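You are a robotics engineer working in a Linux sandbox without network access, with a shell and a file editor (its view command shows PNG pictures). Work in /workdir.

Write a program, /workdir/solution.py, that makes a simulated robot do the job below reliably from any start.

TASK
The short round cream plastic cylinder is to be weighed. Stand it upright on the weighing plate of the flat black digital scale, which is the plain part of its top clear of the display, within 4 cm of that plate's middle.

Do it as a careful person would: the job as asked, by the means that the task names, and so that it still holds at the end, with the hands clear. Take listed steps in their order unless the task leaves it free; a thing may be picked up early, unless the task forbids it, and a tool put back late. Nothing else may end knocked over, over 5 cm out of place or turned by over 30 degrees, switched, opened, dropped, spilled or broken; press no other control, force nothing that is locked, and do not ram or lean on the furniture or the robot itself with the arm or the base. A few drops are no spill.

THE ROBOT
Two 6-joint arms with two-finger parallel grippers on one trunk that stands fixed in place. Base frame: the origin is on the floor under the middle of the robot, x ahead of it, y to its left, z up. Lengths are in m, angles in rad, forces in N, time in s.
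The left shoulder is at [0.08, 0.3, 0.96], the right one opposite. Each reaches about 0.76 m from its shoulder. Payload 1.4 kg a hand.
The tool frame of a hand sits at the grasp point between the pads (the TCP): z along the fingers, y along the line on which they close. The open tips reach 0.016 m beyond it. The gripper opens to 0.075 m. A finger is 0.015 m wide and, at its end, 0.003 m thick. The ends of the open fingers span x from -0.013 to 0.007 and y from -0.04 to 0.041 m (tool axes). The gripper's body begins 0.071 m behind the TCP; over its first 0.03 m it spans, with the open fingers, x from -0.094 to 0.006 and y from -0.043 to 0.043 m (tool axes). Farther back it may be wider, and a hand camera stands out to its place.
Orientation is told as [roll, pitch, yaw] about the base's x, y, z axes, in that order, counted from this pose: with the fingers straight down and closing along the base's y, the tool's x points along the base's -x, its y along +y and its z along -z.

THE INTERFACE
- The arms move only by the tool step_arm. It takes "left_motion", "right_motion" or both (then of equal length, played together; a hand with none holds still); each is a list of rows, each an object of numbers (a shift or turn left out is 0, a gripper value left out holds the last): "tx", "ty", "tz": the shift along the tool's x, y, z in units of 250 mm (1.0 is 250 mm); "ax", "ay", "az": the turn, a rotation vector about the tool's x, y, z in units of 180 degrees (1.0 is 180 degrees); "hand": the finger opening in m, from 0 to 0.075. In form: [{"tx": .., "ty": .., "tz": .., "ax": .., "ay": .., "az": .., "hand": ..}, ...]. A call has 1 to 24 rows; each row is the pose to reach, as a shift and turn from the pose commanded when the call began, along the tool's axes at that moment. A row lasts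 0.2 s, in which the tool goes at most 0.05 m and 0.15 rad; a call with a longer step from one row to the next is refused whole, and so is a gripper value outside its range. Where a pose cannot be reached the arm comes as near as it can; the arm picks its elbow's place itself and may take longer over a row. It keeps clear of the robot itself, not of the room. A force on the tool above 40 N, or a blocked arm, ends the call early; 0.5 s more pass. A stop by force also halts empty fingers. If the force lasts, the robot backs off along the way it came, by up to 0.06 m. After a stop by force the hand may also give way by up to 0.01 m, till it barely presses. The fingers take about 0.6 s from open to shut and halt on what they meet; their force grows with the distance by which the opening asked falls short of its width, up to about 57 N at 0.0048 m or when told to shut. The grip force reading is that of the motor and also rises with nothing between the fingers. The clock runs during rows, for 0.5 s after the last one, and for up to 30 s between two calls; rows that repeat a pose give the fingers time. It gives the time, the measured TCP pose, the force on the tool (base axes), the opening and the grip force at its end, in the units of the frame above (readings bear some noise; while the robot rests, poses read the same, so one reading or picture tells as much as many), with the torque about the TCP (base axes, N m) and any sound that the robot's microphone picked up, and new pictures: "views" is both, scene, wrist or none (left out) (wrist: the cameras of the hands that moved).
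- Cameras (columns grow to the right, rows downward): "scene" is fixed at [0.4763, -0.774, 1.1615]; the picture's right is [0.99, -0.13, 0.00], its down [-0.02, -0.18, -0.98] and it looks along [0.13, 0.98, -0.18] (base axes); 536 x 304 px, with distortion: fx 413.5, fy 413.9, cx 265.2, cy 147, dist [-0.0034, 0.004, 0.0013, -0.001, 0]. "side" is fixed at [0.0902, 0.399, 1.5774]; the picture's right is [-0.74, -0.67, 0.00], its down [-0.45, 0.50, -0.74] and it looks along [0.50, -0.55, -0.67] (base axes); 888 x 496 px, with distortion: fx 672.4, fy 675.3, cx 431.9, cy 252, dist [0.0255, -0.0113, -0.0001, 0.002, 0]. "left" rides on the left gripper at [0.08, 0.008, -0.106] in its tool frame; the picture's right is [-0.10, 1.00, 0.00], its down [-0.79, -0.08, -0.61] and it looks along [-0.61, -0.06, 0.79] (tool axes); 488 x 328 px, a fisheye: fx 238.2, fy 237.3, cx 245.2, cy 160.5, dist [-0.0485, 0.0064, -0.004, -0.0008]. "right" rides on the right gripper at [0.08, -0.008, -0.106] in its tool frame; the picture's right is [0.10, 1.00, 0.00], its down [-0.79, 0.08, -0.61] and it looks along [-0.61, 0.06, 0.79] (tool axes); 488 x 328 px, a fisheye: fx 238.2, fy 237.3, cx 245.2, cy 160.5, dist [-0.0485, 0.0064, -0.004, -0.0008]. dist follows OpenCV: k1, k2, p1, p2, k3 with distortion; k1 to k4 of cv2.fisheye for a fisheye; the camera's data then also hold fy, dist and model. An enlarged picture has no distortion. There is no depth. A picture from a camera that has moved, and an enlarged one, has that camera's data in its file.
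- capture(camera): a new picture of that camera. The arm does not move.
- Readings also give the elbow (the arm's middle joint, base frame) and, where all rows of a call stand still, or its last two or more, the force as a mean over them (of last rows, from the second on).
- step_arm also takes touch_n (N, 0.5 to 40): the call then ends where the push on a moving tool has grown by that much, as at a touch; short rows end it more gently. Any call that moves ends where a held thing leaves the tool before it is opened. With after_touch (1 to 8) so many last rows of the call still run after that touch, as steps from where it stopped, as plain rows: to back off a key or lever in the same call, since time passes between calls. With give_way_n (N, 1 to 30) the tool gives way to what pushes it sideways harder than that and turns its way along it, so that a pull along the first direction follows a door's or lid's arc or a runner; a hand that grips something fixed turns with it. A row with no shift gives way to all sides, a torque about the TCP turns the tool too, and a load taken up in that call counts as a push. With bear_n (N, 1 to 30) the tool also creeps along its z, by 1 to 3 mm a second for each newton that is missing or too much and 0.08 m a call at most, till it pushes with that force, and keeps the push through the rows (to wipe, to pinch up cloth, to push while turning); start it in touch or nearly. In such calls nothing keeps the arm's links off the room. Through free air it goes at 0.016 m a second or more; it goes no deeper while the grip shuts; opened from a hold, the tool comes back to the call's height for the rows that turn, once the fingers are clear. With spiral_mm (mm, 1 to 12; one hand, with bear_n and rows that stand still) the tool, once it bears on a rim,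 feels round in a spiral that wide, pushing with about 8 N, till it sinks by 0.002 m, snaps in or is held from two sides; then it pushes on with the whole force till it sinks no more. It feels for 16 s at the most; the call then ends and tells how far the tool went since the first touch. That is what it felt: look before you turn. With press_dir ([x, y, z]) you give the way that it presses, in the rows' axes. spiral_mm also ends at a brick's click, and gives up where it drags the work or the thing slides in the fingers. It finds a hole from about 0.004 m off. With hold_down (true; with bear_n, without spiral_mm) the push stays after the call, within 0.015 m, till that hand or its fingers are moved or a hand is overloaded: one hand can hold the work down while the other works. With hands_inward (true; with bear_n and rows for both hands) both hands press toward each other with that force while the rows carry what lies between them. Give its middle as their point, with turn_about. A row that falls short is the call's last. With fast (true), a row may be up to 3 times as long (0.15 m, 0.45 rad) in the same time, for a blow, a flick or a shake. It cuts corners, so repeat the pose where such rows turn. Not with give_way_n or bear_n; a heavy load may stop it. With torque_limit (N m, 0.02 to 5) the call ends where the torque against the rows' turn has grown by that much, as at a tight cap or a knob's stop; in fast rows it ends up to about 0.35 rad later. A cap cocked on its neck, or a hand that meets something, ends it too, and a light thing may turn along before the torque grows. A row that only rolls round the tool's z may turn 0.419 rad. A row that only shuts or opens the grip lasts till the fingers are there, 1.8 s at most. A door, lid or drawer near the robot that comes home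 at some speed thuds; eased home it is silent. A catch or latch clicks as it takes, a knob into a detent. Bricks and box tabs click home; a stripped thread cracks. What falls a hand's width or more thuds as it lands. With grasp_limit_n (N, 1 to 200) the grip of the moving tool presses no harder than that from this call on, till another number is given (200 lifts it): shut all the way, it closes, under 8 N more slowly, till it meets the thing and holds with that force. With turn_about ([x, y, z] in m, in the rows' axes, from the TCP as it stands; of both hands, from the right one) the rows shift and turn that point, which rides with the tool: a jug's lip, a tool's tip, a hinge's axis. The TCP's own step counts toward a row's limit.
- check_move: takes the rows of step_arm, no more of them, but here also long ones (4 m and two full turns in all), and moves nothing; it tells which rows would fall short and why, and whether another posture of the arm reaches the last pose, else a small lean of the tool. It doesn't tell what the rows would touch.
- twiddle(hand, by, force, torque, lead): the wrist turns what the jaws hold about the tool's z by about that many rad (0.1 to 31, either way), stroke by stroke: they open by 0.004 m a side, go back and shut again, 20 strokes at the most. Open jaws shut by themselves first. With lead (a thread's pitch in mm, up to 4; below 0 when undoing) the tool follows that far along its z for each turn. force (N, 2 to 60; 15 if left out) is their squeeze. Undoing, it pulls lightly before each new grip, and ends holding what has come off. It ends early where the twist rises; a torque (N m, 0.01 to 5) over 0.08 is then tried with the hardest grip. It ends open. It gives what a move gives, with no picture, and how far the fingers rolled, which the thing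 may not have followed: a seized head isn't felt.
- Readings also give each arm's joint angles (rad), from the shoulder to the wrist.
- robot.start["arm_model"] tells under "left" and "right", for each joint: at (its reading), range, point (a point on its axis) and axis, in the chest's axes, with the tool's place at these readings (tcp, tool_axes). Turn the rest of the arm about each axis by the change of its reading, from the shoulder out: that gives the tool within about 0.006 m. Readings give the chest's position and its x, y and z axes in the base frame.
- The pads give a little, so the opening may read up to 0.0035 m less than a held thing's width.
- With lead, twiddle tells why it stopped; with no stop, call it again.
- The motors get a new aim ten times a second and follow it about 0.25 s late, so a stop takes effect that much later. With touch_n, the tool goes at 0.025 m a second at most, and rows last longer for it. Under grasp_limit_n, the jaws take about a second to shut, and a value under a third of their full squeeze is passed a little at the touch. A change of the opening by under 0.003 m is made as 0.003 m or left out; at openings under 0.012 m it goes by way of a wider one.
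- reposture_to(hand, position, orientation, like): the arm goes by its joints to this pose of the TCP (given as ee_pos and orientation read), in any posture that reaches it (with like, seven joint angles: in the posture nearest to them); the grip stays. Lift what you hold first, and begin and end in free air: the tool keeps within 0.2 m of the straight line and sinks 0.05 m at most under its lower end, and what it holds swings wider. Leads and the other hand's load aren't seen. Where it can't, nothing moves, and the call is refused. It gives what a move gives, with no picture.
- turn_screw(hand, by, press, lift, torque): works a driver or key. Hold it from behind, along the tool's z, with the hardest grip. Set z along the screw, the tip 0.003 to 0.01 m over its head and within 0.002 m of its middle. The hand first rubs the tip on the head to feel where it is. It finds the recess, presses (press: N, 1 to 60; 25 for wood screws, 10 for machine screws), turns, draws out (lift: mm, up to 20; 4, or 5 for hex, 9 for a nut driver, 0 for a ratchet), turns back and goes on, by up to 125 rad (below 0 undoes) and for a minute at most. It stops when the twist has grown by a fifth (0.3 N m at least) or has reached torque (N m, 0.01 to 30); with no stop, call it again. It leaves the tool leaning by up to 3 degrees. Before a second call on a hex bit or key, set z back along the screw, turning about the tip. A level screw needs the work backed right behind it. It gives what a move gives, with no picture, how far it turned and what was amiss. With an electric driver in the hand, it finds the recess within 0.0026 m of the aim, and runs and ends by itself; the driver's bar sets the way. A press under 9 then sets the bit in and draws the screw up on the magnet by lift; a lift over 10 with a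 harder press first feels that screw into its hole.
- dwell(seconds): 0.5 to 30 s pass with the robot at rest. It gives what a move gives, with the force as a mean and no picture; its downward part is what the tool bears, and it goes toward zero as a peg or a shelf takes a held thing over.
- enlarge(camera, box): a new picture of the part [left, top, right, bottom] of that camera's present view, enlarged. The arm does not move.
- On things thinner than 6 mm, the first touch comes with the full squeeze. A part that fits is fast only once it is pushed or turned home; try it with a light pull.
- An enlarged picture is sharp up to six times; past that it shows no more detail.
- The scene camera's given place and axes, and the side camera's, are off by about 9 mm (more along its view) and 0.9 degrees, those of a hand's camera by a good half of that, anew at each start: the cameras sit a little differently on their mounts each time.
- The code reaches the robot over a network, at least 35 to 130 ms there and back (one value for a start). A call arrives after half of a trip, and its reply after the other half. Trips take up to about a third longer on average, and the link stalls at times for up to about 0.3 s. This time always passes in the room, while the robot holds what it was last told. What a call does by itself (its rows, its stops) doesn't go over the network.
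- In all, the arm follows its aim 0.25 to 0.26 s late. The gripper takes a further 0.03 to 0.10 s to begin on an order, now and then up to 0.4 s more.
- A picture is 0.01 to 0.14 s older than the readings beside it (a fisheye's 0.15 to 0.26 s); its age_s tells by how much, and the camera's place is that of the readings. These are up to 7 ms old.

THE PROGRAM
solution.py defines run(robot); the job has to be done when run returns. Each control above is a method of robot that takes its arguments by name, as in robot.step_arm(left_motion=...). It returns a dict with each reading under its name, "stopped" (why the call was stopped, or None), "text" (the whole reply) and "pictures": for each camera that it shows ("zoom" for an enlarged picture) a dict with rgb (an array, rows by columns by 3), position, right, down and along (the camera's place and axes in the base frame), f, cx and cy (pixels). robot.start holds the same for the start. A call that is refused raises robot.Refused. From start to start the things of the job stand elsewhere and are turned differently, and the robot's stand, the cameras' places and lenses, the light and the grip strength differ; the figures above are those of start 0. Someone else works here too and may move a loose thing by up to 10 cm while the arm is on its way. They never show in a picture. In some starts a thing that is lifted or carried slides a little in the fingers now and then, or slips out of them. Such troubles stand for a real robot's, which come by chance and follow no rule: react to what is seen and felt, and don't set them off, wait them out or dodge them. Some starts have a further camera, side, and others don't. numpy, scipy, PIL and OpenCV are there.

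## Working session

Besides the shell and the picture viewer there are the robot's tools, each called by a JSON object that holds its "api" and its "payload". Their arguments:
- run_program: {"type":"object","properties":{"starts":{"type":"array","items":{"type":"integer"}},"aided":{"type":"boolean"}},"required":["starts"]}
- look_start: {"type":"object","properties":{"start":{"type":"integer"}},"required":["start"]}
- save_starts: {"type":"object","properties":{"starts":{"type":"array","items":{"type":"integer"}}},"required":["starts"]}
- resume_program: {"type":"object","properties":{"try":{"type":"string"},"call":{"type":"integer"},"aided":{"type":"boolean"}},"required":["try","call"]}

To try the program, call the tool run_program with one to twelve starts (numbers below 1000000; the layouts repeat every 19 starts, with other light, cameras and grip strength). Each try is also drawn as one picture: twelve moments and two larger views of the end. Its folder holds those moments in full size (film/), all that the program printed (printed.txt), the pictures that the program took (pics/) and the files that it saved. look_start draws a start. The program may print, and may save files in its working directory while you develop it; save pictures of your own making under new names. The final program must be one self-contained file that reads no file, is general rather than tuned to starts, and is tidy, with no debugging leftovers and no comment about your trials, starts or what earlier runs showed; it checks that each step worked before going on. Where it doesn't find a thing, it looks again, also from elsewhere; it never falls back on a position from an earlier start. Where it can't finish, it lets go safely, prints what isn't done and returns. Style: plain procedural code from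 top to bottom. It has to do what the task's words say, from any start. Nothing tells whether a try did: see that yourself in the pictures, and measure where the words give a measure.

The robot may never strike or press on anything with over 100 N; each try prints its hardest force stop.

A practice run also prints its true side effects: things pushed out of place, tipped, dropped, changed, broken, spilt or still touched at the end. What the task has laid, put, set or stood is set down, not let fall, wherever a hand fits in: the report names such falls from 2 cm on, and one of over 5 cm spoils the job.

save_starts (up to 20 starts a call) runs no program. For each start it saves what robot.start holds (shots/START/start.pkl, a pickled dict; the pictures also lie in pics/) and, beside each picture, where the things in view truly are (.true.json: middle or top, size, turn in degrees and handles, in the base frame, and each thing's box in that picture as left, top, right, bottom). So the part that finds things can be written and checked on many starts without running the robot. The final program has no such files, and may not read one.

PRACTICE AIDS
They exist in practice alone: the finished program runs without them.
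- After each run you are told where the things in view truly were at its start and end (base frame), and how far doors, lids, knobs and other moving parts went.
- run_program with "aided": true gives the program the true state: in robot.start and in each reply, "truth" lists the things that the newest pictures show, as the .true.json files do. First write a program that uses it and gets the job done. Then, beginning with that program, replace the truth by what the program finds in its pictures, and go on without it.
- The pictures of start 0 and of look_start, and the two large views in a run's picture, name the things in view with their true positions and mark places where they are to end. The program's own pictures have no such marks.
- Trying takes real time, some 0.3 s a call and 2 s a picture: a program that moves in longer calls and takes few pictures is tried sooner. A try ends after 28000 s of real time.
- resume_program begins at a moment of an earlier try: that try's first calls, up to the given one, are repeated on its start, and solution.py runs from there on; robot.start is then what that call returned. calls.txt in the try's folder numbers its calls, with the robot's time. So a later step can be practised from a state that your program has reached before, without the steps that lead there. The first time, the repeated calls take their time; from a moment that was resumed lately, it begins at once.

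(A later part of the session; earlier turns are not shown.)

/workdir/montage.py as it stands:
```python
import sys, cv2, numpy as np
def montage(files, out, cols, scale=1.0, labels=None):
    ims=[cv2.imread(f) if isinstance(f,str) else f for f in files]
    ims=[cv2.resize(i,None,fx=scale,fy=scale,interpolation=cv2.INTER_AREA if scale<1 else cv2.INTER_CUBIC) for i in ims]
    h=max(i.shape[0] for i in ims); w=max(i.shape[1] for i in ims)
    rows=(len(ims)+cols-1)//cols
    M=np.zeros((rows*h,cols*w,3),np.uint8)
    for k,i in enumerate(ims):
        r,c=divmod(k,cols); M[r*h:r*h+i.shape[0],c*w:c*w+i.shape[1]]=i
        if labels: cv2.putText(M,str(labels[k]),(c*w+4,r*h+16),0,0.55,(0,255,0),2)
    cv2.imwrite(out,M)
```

View /workdir/v/scene_a.png

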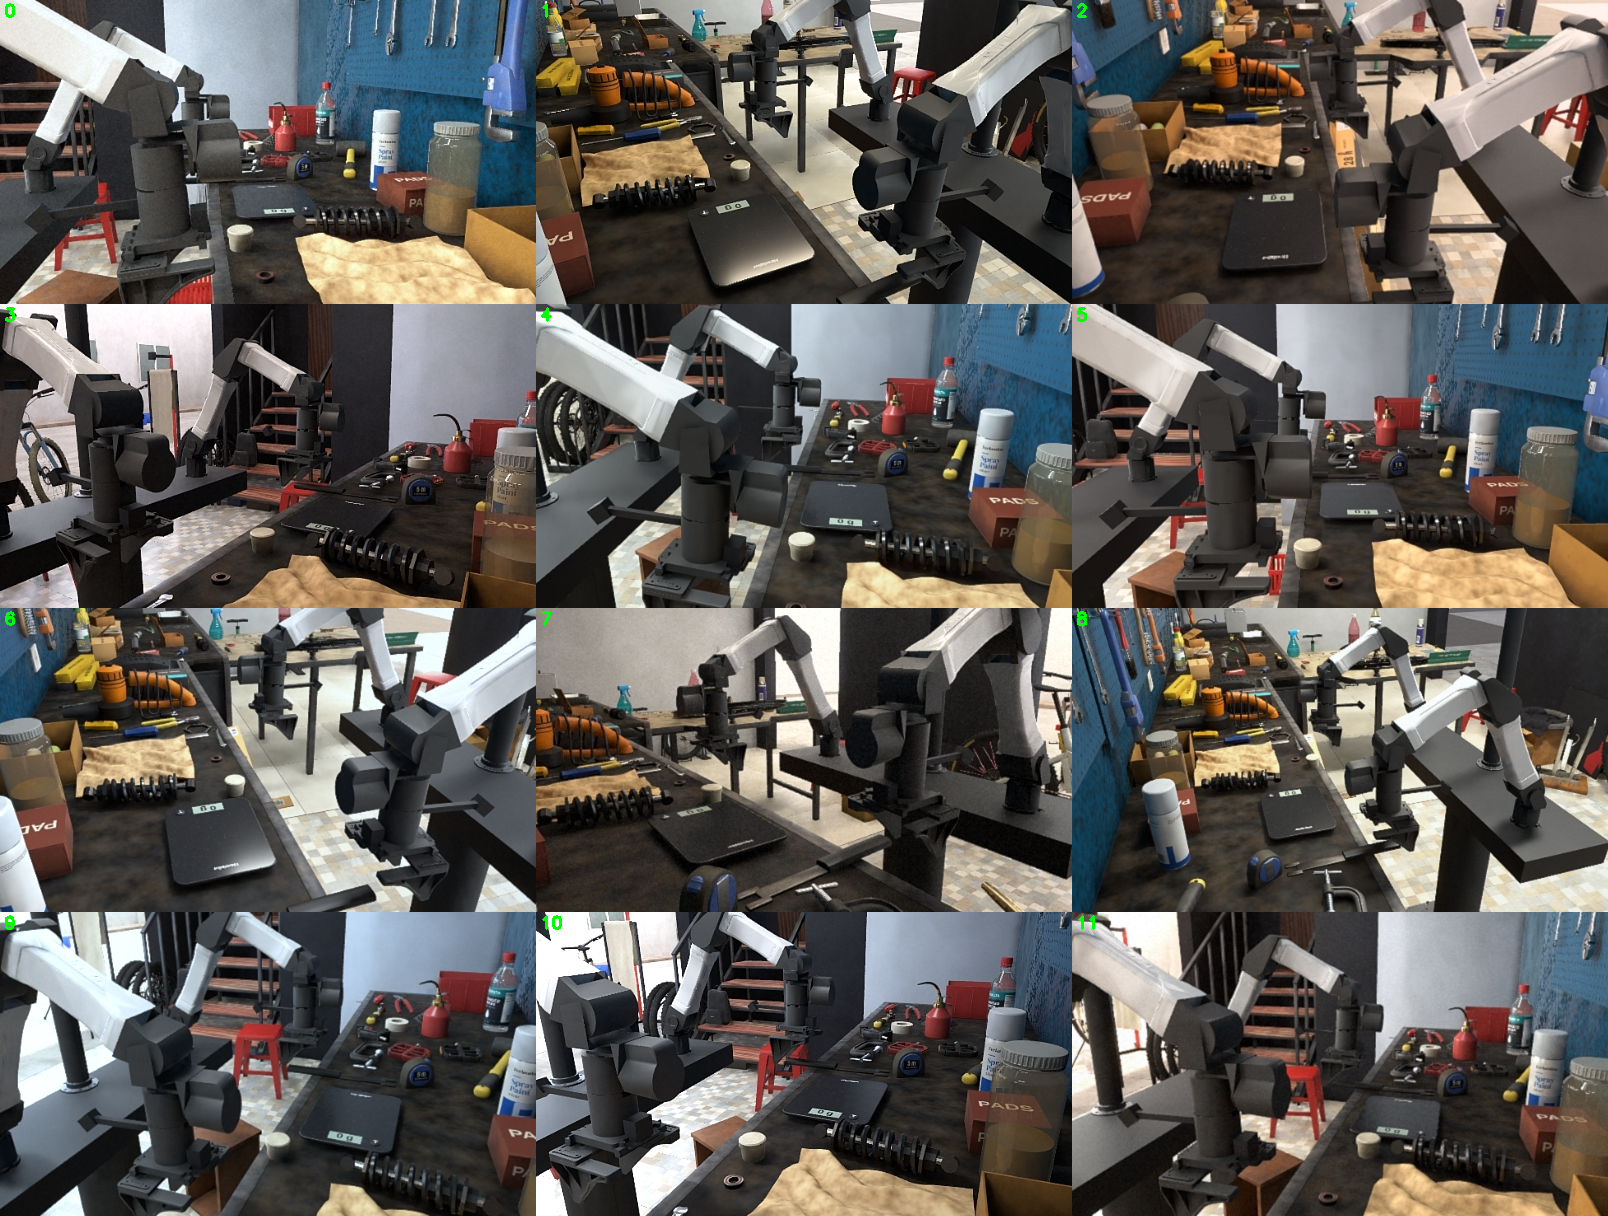

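View /workdir/v/side_a.png

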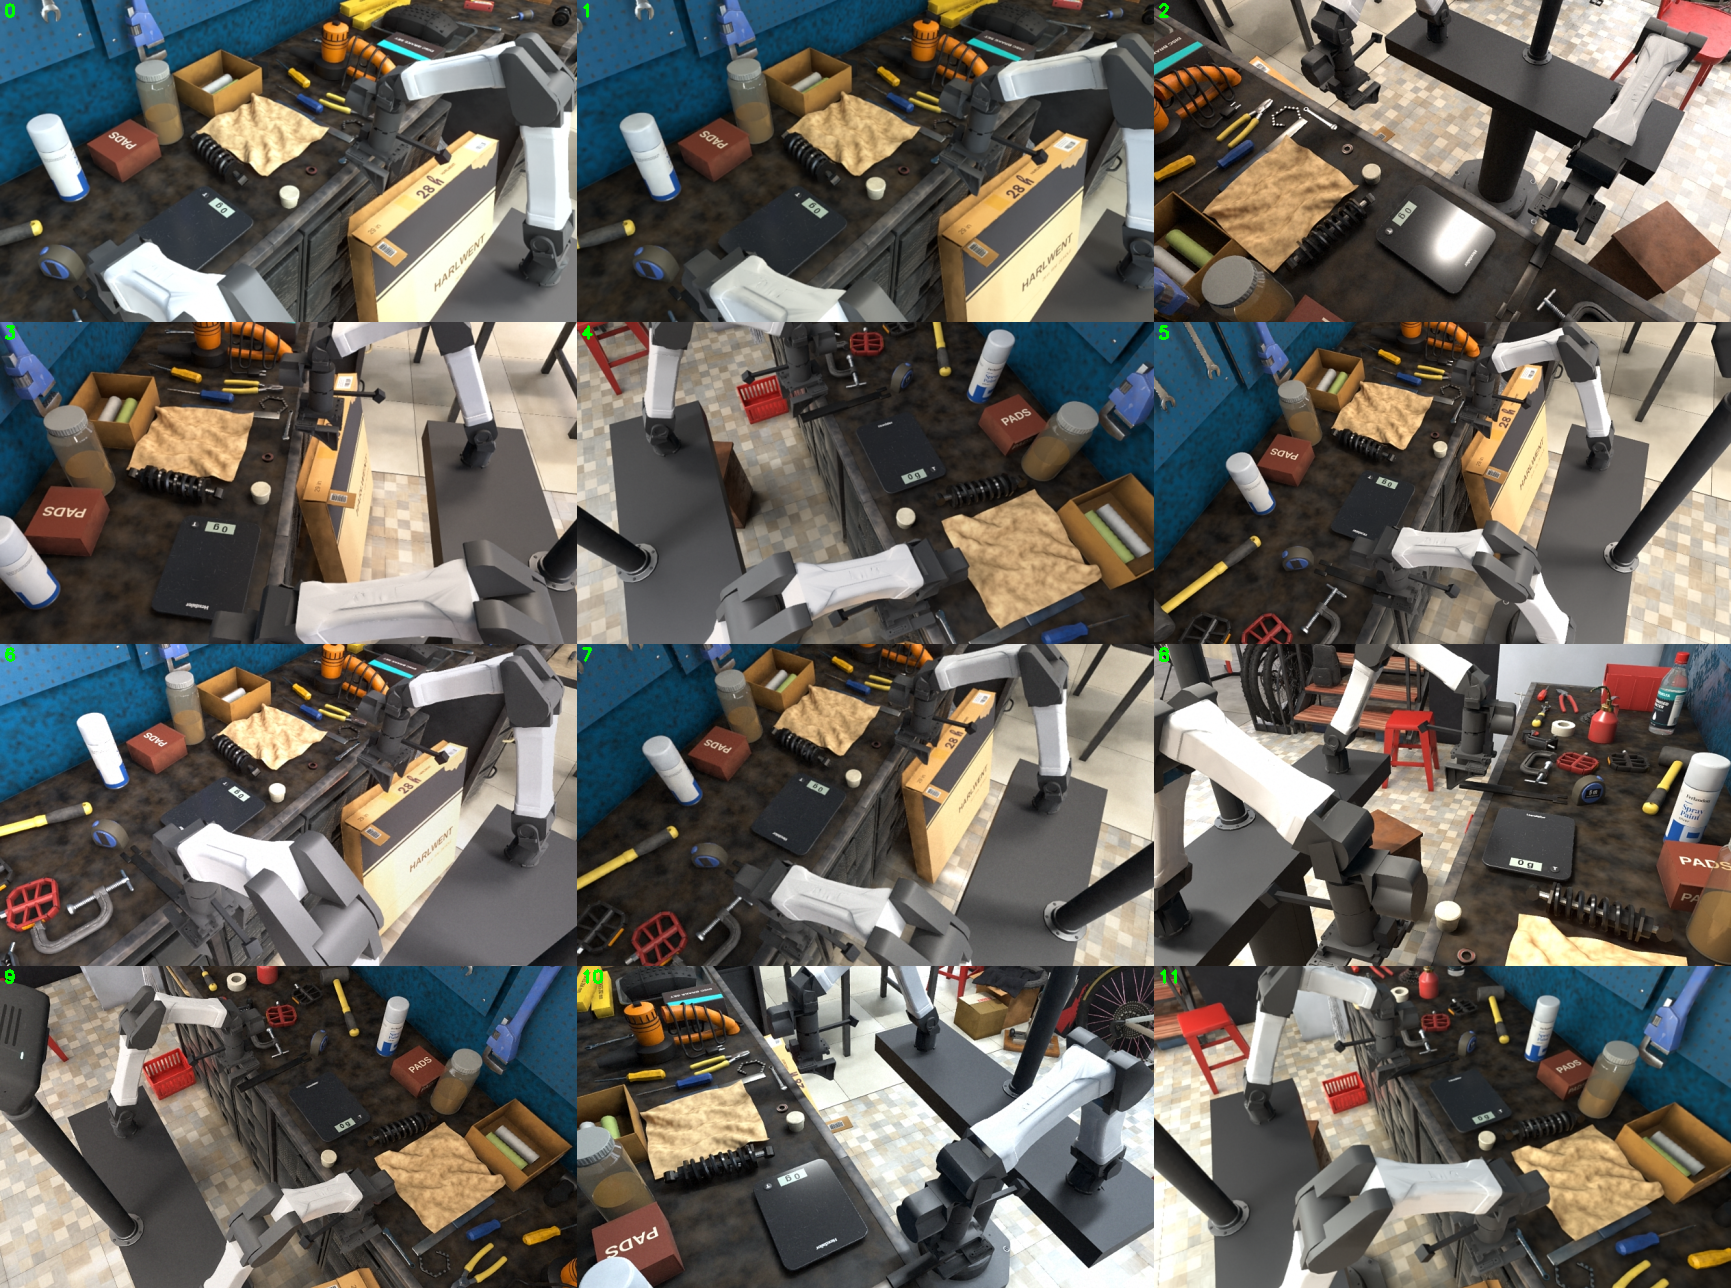

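```bash
cd /workdir; python3 -c "
from montage import *
import json
ims=[];ims2=[];L=[];L2=[]
for i in range(19):
  for c in ('side','scene'):
    t=json.load(open(f'shots/{i}/pics/000_{c}.true.json'))['things']
    im=cv2.imread(f'shots/{i}/pics/000_{c}.png')
    for o in t:
        if o['name']=='nylon drift' and 'box' in o:
            b=o['box'];cx=(b[0]+b[2])//2;cy=(b[1]+b[3])//2
            p=cv2.copyMakeBorder(im,30,30,30,30,0)
            ims.append(p[cy:cy+60,cx:cx+60]);L.append(f'{i}{c[:2]}')
montage(ims,'v/cyl.png',9,3,L)
"
```

```text
(no output)
```

View /workdir/v/cyl.png

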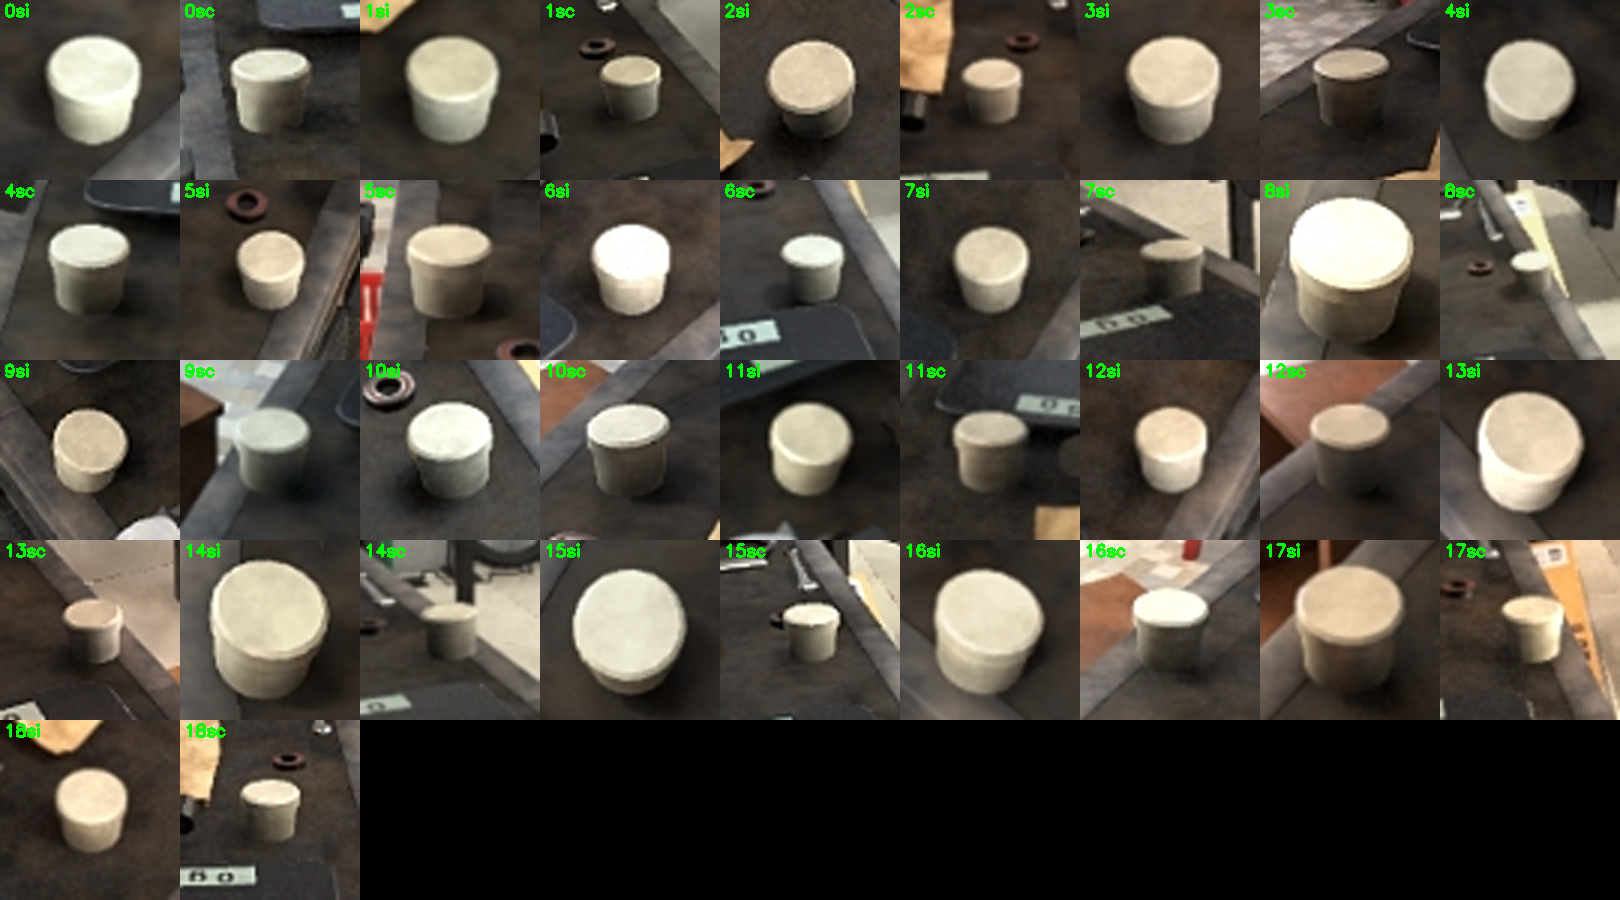

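{"api": "save_starts", "payload": {"starts": [19,20,21,22,23,24,25,26,27,28,29,30,31,32,33,34,35,36,37]}}

```text
shots/19: start.pkl, pics/000_scene.true.json, pics/000_right.true.json, pics/000_left.true.json, pics/000_side.true.json
shots/20: start.pkl, pics/000_scene.true.json, pics/000_right.true.json, pics/000_left.true.json, pics/000_side.true.json
shots/21: start.pkl, pics/000_scene.true.json, pics/000_right.true.json, pics/000_left.true.json, pics/000_side.true.json
shots/22: start.pkl, pics/000_scene.true.json, pics/000_right.true.json, pics/000_left.true.json, pics/000_side.true.json
shots/23: start.pkl, pics/000_scene.true.json, pics/000_right.true.json, pics/000_left.true.json, pics/000_side.true.json
shots/24: start.pkl, pics/000_scene.true.json, pics/000_right.true.json, pics/000_left.true.json, pics/000_side.true.json
shots/25: start.pkl, pics/000_scene.true.json, pics/000_right.true.json, pics/000_left.true.json, pics/000_side.true.json
shots/26: start.pkl, pics/000_scene.true.json, pics/000_right.true.json, pics/000_left.true.json, pics/000_side.true.json
shots/27: start.pkl, pics/000_scene.true.json, pics/000_right.true.json, pics/000_left.true.json, pics/000_side.true.json
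shots/28: start.pkl, pics/000_scene.true.json, pics/000_right.true.json, pics/000_left.true.json, pics/000_side.true.json
shots/29: start.pkl, pics/000_scene.true.json, pics/000_right.true.json, pics/000_left.true.json, pics/000_side.true.json
shots/30: start.pkl, pics/000_scene.true.json, pics/000_right.true.json, pics/000_left.true.json, pics/000_side.true.json
shots/31: start.pkl, pics/000_scene.true.json, pics/000_right.true.json, pics/000_left.true.json, pics/000_side.true.json
shots/32: start.pkl, pics/000_scene.true.json, pics/000_right.true.json, pics/000_left.true.json, pics/000_side.true.json
shots/33: start.pkl, pics/000_scene.true.json, pics/000_right.true.json, pics/000_left.true.json, pics/000_side.true.json
shots/34: start.pkl, pics/000_scene.true.json, pics/000_right.true.json, pics/000_left.true.json, pics/000_side.true.json
shots/35: start.pkl, pics/000_scene.true.json, pics/000_right.true.json, pics/000_left.true.json, pics/000_side.true.json
shots/36: start.pkl, pics/000_scene.true.json, pics/000_right.true.json, pics/000_left.true.json, pics/000_side.true.json
shots/37: start.pkl, pics/000_scene.true.json, pics/000_right.true.json, pics/000_left.true.json, pics/000_side.true.json
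```

```bash
cd /workdir; cat > truth.py <<'E'
import json,glob,pickle
def things(i):
    seen={}
    for f in glob.glob(f'/workdir/shots/{i}/pics/*.true.json'):
        for o in json.load(open(f))['things']:
            seen[o['name']]=o
    return seen
def start(i): return pickle.load(open(f'/workdir/shots/{i}/start.pkl','rb'))
E
python3 -c "
from truth import *
for i in range(38):
    t=things(i); s=start(i)
    print(i,t['nylon drift']['centre'],t['kitchen scale pan']['top'],t['kitchen scale pan']['yaw'],t.get('28 mm ball bearing',{}).get('centre'),t.get('pedal spanner',{}).get('centre'),[ (c,p['rgb'].shape[:2],p['f']) for c,p in s['pictures'].items() if c in('left','side')])
print(set(k for i in range(38) for k in things(i)))
"
python3 -c "
from montage import *
montage([f'shots/{i}/pics/000_right.png' for i in range(0,12)],'v/r.png',3,1,list(range(12)))
"
```

```text
0 [0.533, -0.109, 0.877] [0.62, 0.118, 0.878] 0.0 [0.56, -0.22, 0.863] [0.55, 0.305, 0.868] [('left', (328, 488), 238.2), ('side', (496, 888), 672.4)]
1 [0.562, -0.119, 0.877] [0.62, 0.118, 0.878] 0.0 [0.56, -0.22, 0.863] [0.55, 0.305, 0.868] [('left', (328, 488), 238.2), ('side', (496, 888), 672.4)]
2 [0.586, -0.113, 0.877] [0.62, 0.118, 0.878] 0.0 [0.56, -0.22, 0.863] [0.55, 0.305, 0.868] [('left', (328, 488), 238.2), ('side', (496, 888), 596.1)]
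3 [0.554, -0.093, 0.877] [0.62, 0.118, 0.878] 0.0 [0.56, -0.22, 0.863] [0.55, 0.305, 0.868] [('left', (328, 488), 238.2), ('side', (496, 888), 672.4)]
4 [0.55, -0.132, 0.877] [0.62, 0.068, 0.878] 0.0 [0.56, -0.27, 0.863] [0.55, 0.255, 0.868] [('left', (328, 488), 238.2), ('side', (496, 888), 571.2)]
5 [0.52, -0.159, 0.878] [0.62, 0.118, 0.878] 0.0 [0.56, -0.22, 0.863] [0.55, 0.305, 0.868] [('left', (328, 488), 238.2), ('side', (496, 888), 672.4)]
6 [0.599, -0.057, 0.877] [0.67, 0.118, 0.878] 0.0 [0.61, -0.22, 0.863] [0.6, 0.305, 0.868] [('left', (328, 488), 238.2), ('side', (496, 888), 562.9)]
7 [0.55, -0.111, 0.877] [0.62, 0.068, 0.878] 0.0 [0.56, -0.27, 0.863] [0.55, 0.255, 0.868] [('left', (328, 488), 238.2), ('side', (496, 888), 541.6)]
8 [0.513, -0.162, 0.878] [0.62, 0.118, 0.878] 0.0 [0.56, -0.22, 0.863] [0.55, 0.305, 0.868] [('left', (328, 488), 238.2), ('side', (496, 888), 672.4)]
9 [0.514, -0.105, 0.878] [0.62, 0.068, 0.878] 0.0 [0.56, -0.27, 0.863] [0.55, 0.255, 0.868] [('left', (328, 488), 238.2), ('side', (496, 888), 672.4)]
10 [0.551, -0.144, 0.877] [0.62, 0.118, 0.878] 0.0 [0.56, -0.22, 0.863] [0.55, 0.305, 0.868] [('left', (328, 488), 238.2), ('side', (496, 888), 605.5)]
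11 [0.587, -0.06, 0.877] [0.62, 0.118, 0.878] 0.0 [0.56, -0.22, 0.863] [0.55, 0.305, 0.868] [('left', (328, 488), 238.2), ('side', (496, 888), 528.1)]
12 [0.523, -0.135, 0.878] [0.62, 0.068, 0.878] 0.0 [0.56, -0.27, 0.863] [0.55, 0.256, 0.868] [('left', (328, 488), 238.2), ('side', (496, 888), 533.0)]
13 [0.518, -0.068, 0.878] [0.62, 0.118, 0.878] 0.0 [0.56, -0.22, 0.863] [0.55, 0.305, 0.868] [('left', (328, 488), 238.2), ('side', (496, 888), 672.4)]
14 [0.568, -0.18, 0.878] [0.67, 0.068, 0.878] 0.0 [0.61, -0.27, 0.863] [0.6, 0.255, 0.868] [('left', (328, 488), 238.2), ('side', (496, 888), 672.4)]
15 [0.55, -0.2, 0.877] [0.62, 0.068, 0.878] 0.0 [0.56, -0.27, 0.863] [0.55, 0.255, 0.868] [('left', (328, 488), 238.2), ('side', (496, 888), 672.4)]
16 [0.566, -0.119, 0.878] [0.67, 0.068, 0.878] 0.0 [0.61, -0.27, 0.863] [0.6, 0.255, 0.868] [('left', (328, 488), 238.2), ('side', (496, 888), 672.4)]
17 [0.567, -0.049, 0.878] [0.67, 0.168, 0.878] 0.0 [0.61, -0.17, 0.863] [0.6, 0.355, 0.868] [('left', (328, 488), 238.2), ('side', (496, 888), 672.4)]
18 [0.628, -0.092, 0.877] [0.67, 0.118, 0.878] 0.0 [0.61, -0.22, 0.863] [0.6, 0.305, 0.868] [('left', (328, 488), 238.2), ('side', (496, 888), 533.5)]
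19 [0.533, -0.109, 0.877] [0.62, 0.118, 0.878] 0.0 [0.56, -0.22, 0.863] [0.55, 0.305, 0.868] [('left', (328, 488), 238.2), ('side', (496, 888), 672.4)]
20 [0.562, -0.119, 0.877] [0.62, 0.118, 0.878] 0.0 [0.56, -0.22, 0.863] [0.55, 0.305, 0.868] [('left', (328, 488), 238.2), ('side', (496, 888), 529.2)]
21 [0.586, -0.113, 0.877] [0.62, 0.118, 0.878] 0.0 [0.56, -0.22, 0.863] [0.55, 0.305, 0.868] [('left', (328, 488), 238.2), ('side', (496, 888), 672.4)]
22 [0.554, -0.093, 0.877] [0.62, 0.118, 0.878] 0.0 [0.56, -0.22, 0.863] [0.55, 0.305, 0.868] [('left', (328, 488), 238.2), ('side', (496, 888), 672.4)]
23 [0.55, -0.132, 0.877] [0.62, 0.068, 0.878] 0.0 [0.56, -0.27, 0.863] [0.55, 0.255, 0.868] [('left', (328, 488), 238.2), ('side', (496, 888), 522.3)]
24 [0.52, -0.159, 0.878] [0.62, 0.118, 0.878] 0.0 [0.56, -0.22, 0.863] [0.55, 0.305, 0.868] [('left', (328, 488), 238.2), ('side', (496, 888), 672.4)]
25 [0.599, -0.057, 0.877] [0.67, 0.118, 0.878] 0.0 [0.61, -0.22, 0.863] [0.6, 0.305, 0.868] [('left', (328, 488), 238.2), ('side', (496, 888), 672.4)]
26 [0.55, -0.111, 0.877] [0.62, 0.068, 0.878] 0.0 [0.56, -0.27, 0.863] [0.55, 0.255, 0.868] [('left', (328, 488), 238.2), ('side', (496, 888), 538.8)]
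27 [0.513, -0.162, 0.878] [0.62, 0.118, 0.878] 0.0 [0.56, -0.22, 0.863] [0.55, 0.305, 0.868] [('left', (328, 488), 238.2), ('side', (496, 888), 672.4)]
28 [0.514, -0.105, 0.878] [0.62, 0.068, 0.878] 0.0 [0.56, -0.27, 0.863] [0.55, 0.255, 0.868] [('left', (328, 488), 238.2), ('side', (496, 888), 672.4)]
29 [0.551, -0.144, 0.877] [0.62, 0.118, 0.878] 0.0 [0.56, -0.22, 0.863] [0.55, 0.305, 0.868] [('left', (328, 488), 238.2), ('side', (496, 888), 516.5)]
30 [0.587, -0.06, 0.877] [0.62, 0.118, 0.878] 0.0 [0.56, -0.22, 0.863] [0.55, 0.305, 0.868] [('left', (328, 488), 238.2), ('side', (496, 888), 563.1)]
31 [0.523, -0.135, 0.878] [0.62, 0.068, 0.878] 0.0 [0.56, -0.27, 0.863] [0.55, 0.257, 0.868] [('left', (328, 488), 238.2), ('side', (496, 888), 672.4)]
32 [0.518, -0.068, 0.878] [0.62, 0.118, 0.878] 0.0 [0.56, -0.22, 0.863] [0.55, 0.305, 0.868] [('left', (328, 488), 238.2), ('side', (496, 888), 672.4)]
33 [0.568, -0.18, 0.878] [0.67, 0.068, 0.878] 0.0 [0.61, -0.27, 0.863] [0.6, 0.255, 0.868] [('left', (328, 488), 238.2), ('side', (496, 888), 672.4)]
34 [0.55, -0.2, 0.877] [0.62, 0.068, 0.878] 0.0 [0.56, -0.27, 0.863] [0.55, 0.255, 0.868] [('left', (328, 488), 238.2), ('side', (496, 888), 672.4)]
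35 [0.566, -0.119, 0.878] [0.67, 0.068, 0.878] 0.0 [0.61, -0.27, 0.863] [0.6, 0.255, 0.868] [('left', (328, 488), 238.2), ('side', (496, 888), 672.4)]
36 [0.567, -0.049, 0.878] [0.67, 0.168, 0.878] 0.0 [0.61, -0.17, 0.863] [0.6, 0.355, 0.868] [('left', (328, 488), 238.2), ('side', (496, 888), 672.4)]
37 [0.628, -0.092, 0.877] [0.67, 0.118, 0.878] 0.0 [0.61, -0.22, 0.863] [0.6, 0.305, 0.868] [('left', (328, 488), 238.2), ('side', (496, 888), 672.4)]
{'whip chain', 'pliers', '28 mm ball bearing', 'kitchen scale pan', 'tape measure', 'derailleur', 'bit tray', 'kitchen scale', 'socket', 'g clamp', 'nylon drift', 'pedal spanner', 'small tub', 'upper jockey wheel', 'adjustable spanner', '8 mm spanner'}
```

View /workdir/v/r.png

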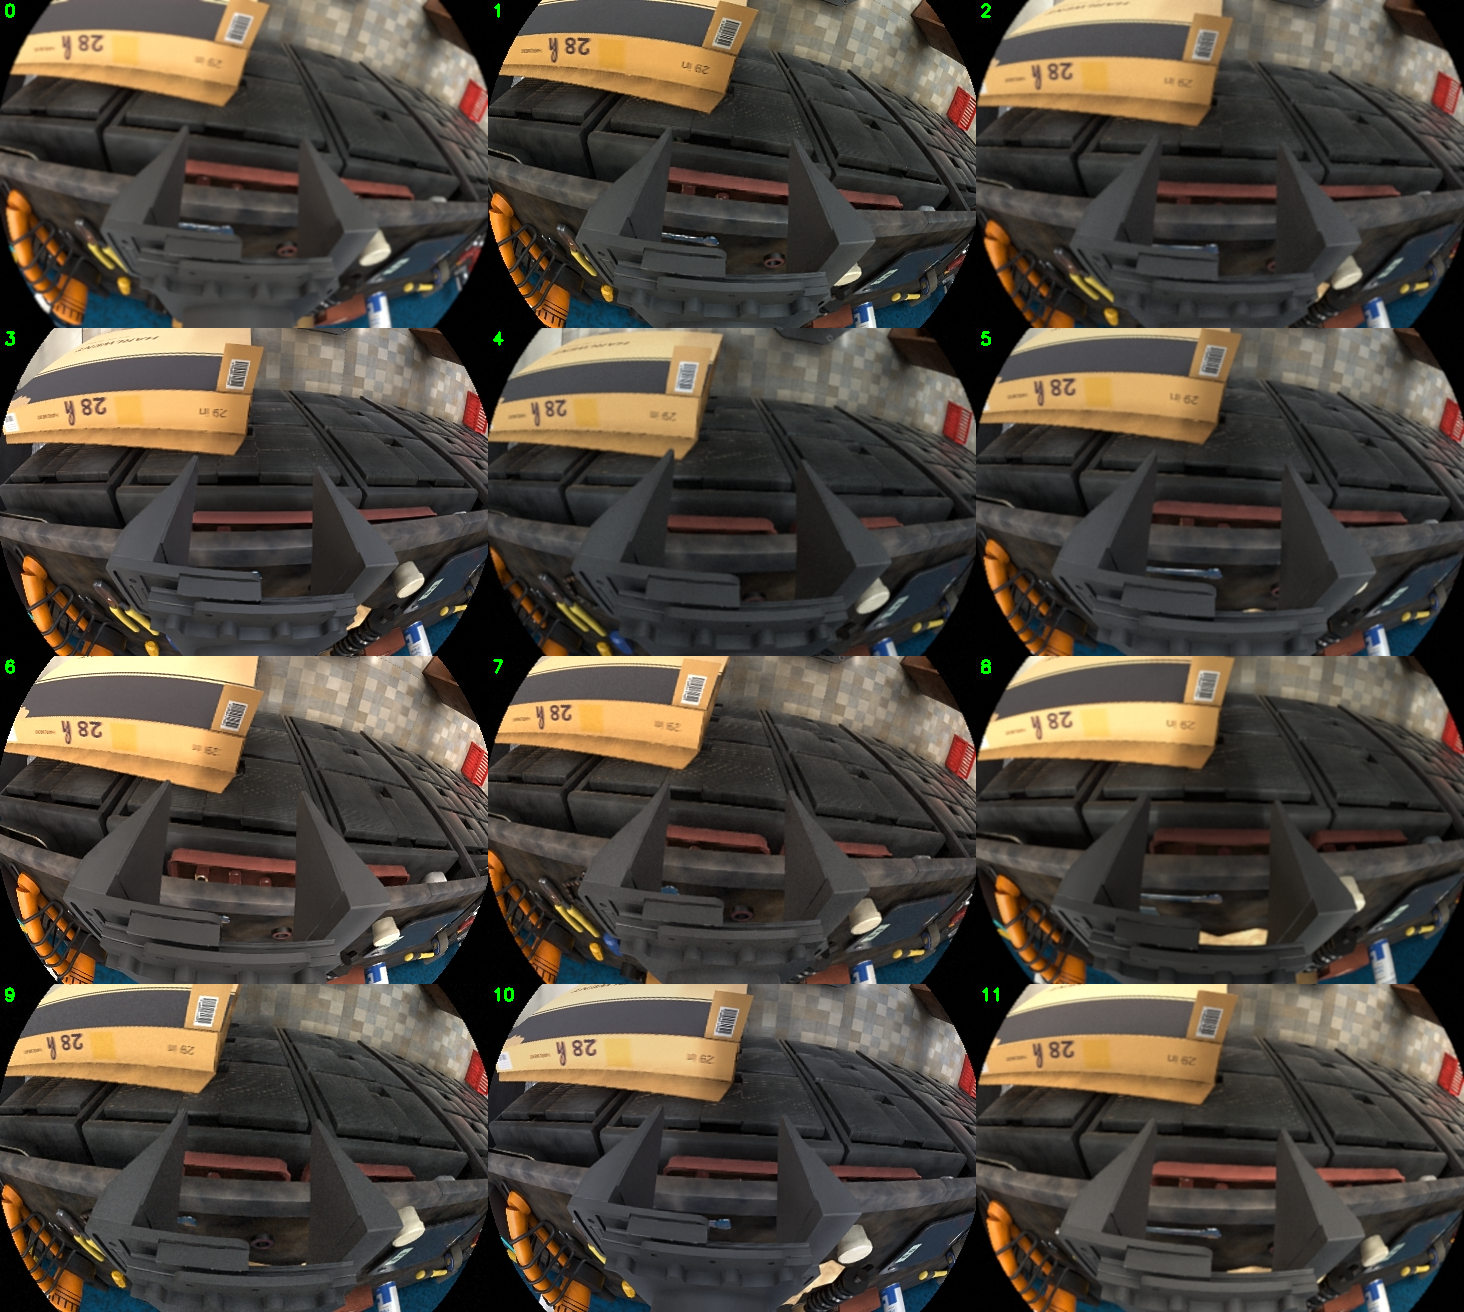

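```bash
cd /workdir; cat > solution.py <<'E'
import numpy as np, pickle
from scipy.spatial.transform import Rotation as Rot
R0=np.diag([-1.,1,-1])
def axes(yaw,lean): return Rot.from_euler('xyz',[0,-lean,yaw]).as_matrix()@R0
def pose(r,h): return np.array(r[h+'_ee_pos']), Rot.from_euler('xyz',r[h+'_orientation']).as_matrix()@R0
LOG=[]
def rows(r,h,p,R,n=None):
    p0,A=pose(r,h)
    d=A.T@(np.array(p)-p0); w=Rot.from_matrix(A.T@R).as_rotvec()
    n=n or int(np.ceil(max(np.linalg.norm(d)/0.03,np.linalg.norm(w)/0.12,2)))
    return [dict(zip(('tx','ty','tz','ax','ay','az'),map(float,np.r_[d/0.25,w/np.pi]*k/n))) for k in range(1,n+1)]
def go(robot,r,views='none',**t):
    n=max(len(rows(r,h,*v)) for h,v in t.items())
    r=robot.step_arm(views=views,**{h+'_motion':rows(r,h,*v,n) for h,v in t.items()})
    for h,v in t.items():
        p,A=pose(r,h); print(h,'err',np.round(p-v[0],4),np.round(np.degrees(Rot.from_matrix(A@v[1].T).as_rotvec()),2),r[h+'_force'],r[h+'_joint angles'],r['stopped'],r['time'])
    return r
def shot(robot,cams,tag):
    for c in cams:
        r=robot.capture(camera=c); LOG.append((tag,c,r))
def run(robot):
    r=robot.start
    D=np.radians
    r=go(robot,r,left=([0.40,0.3,1.02],axes(0,0)),right=([0.40,-0.3,1.02],axes(0,0)))
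    shot(robot,['left','right'],'up')
    t=dict(left=([0.46,0.17,1.04],axes(D(-18),D(22))),right=([0.46,-0.17,1.04],axes(D(18),D(22))))
    r=go(robot,r,**t); r=go(robot,r,**t)
    shot(robot,['left','right','scene','side'],'survey')
    print(LOG[-1][2]['text'])
    for c in('left','right'):
        z=robot.enlarge(camera=c,box=[122,0,366,164]); LOG.append(('zoom',c,z))
    print({k:(v if k!='rgb' else v.shape) for k,v in z['pictures']['zoom'].items()}, z['text'], z.keys())
    t=dict(left=([0.54,0.14,0.99],axes(D(-18),D(35))),right=([0.47,-0.2,0.96],axes(D(15),D(15))))
    r=go(robot,r,**t); r=go(robot,r,**t)
    shot(robot,['left','right'],'near')
    t=dict(left=([0.60,0.125,0.96],axes(D(-18),D(48))),right=([0.40,-0.3,1.0],axes(D(0),D(0))))
    r=go(robot,r,**t); r=go(robot,r,**t); r=go(robot,r,**t)
    shot(robot,['left','right','scene','side'],'over')
    print(robot.check_move(left_motion=[dict(tz=0.4)]))
    pickle.dump(LOG,open('log.pkl','wb'))
E
```

```text
(no output)
```

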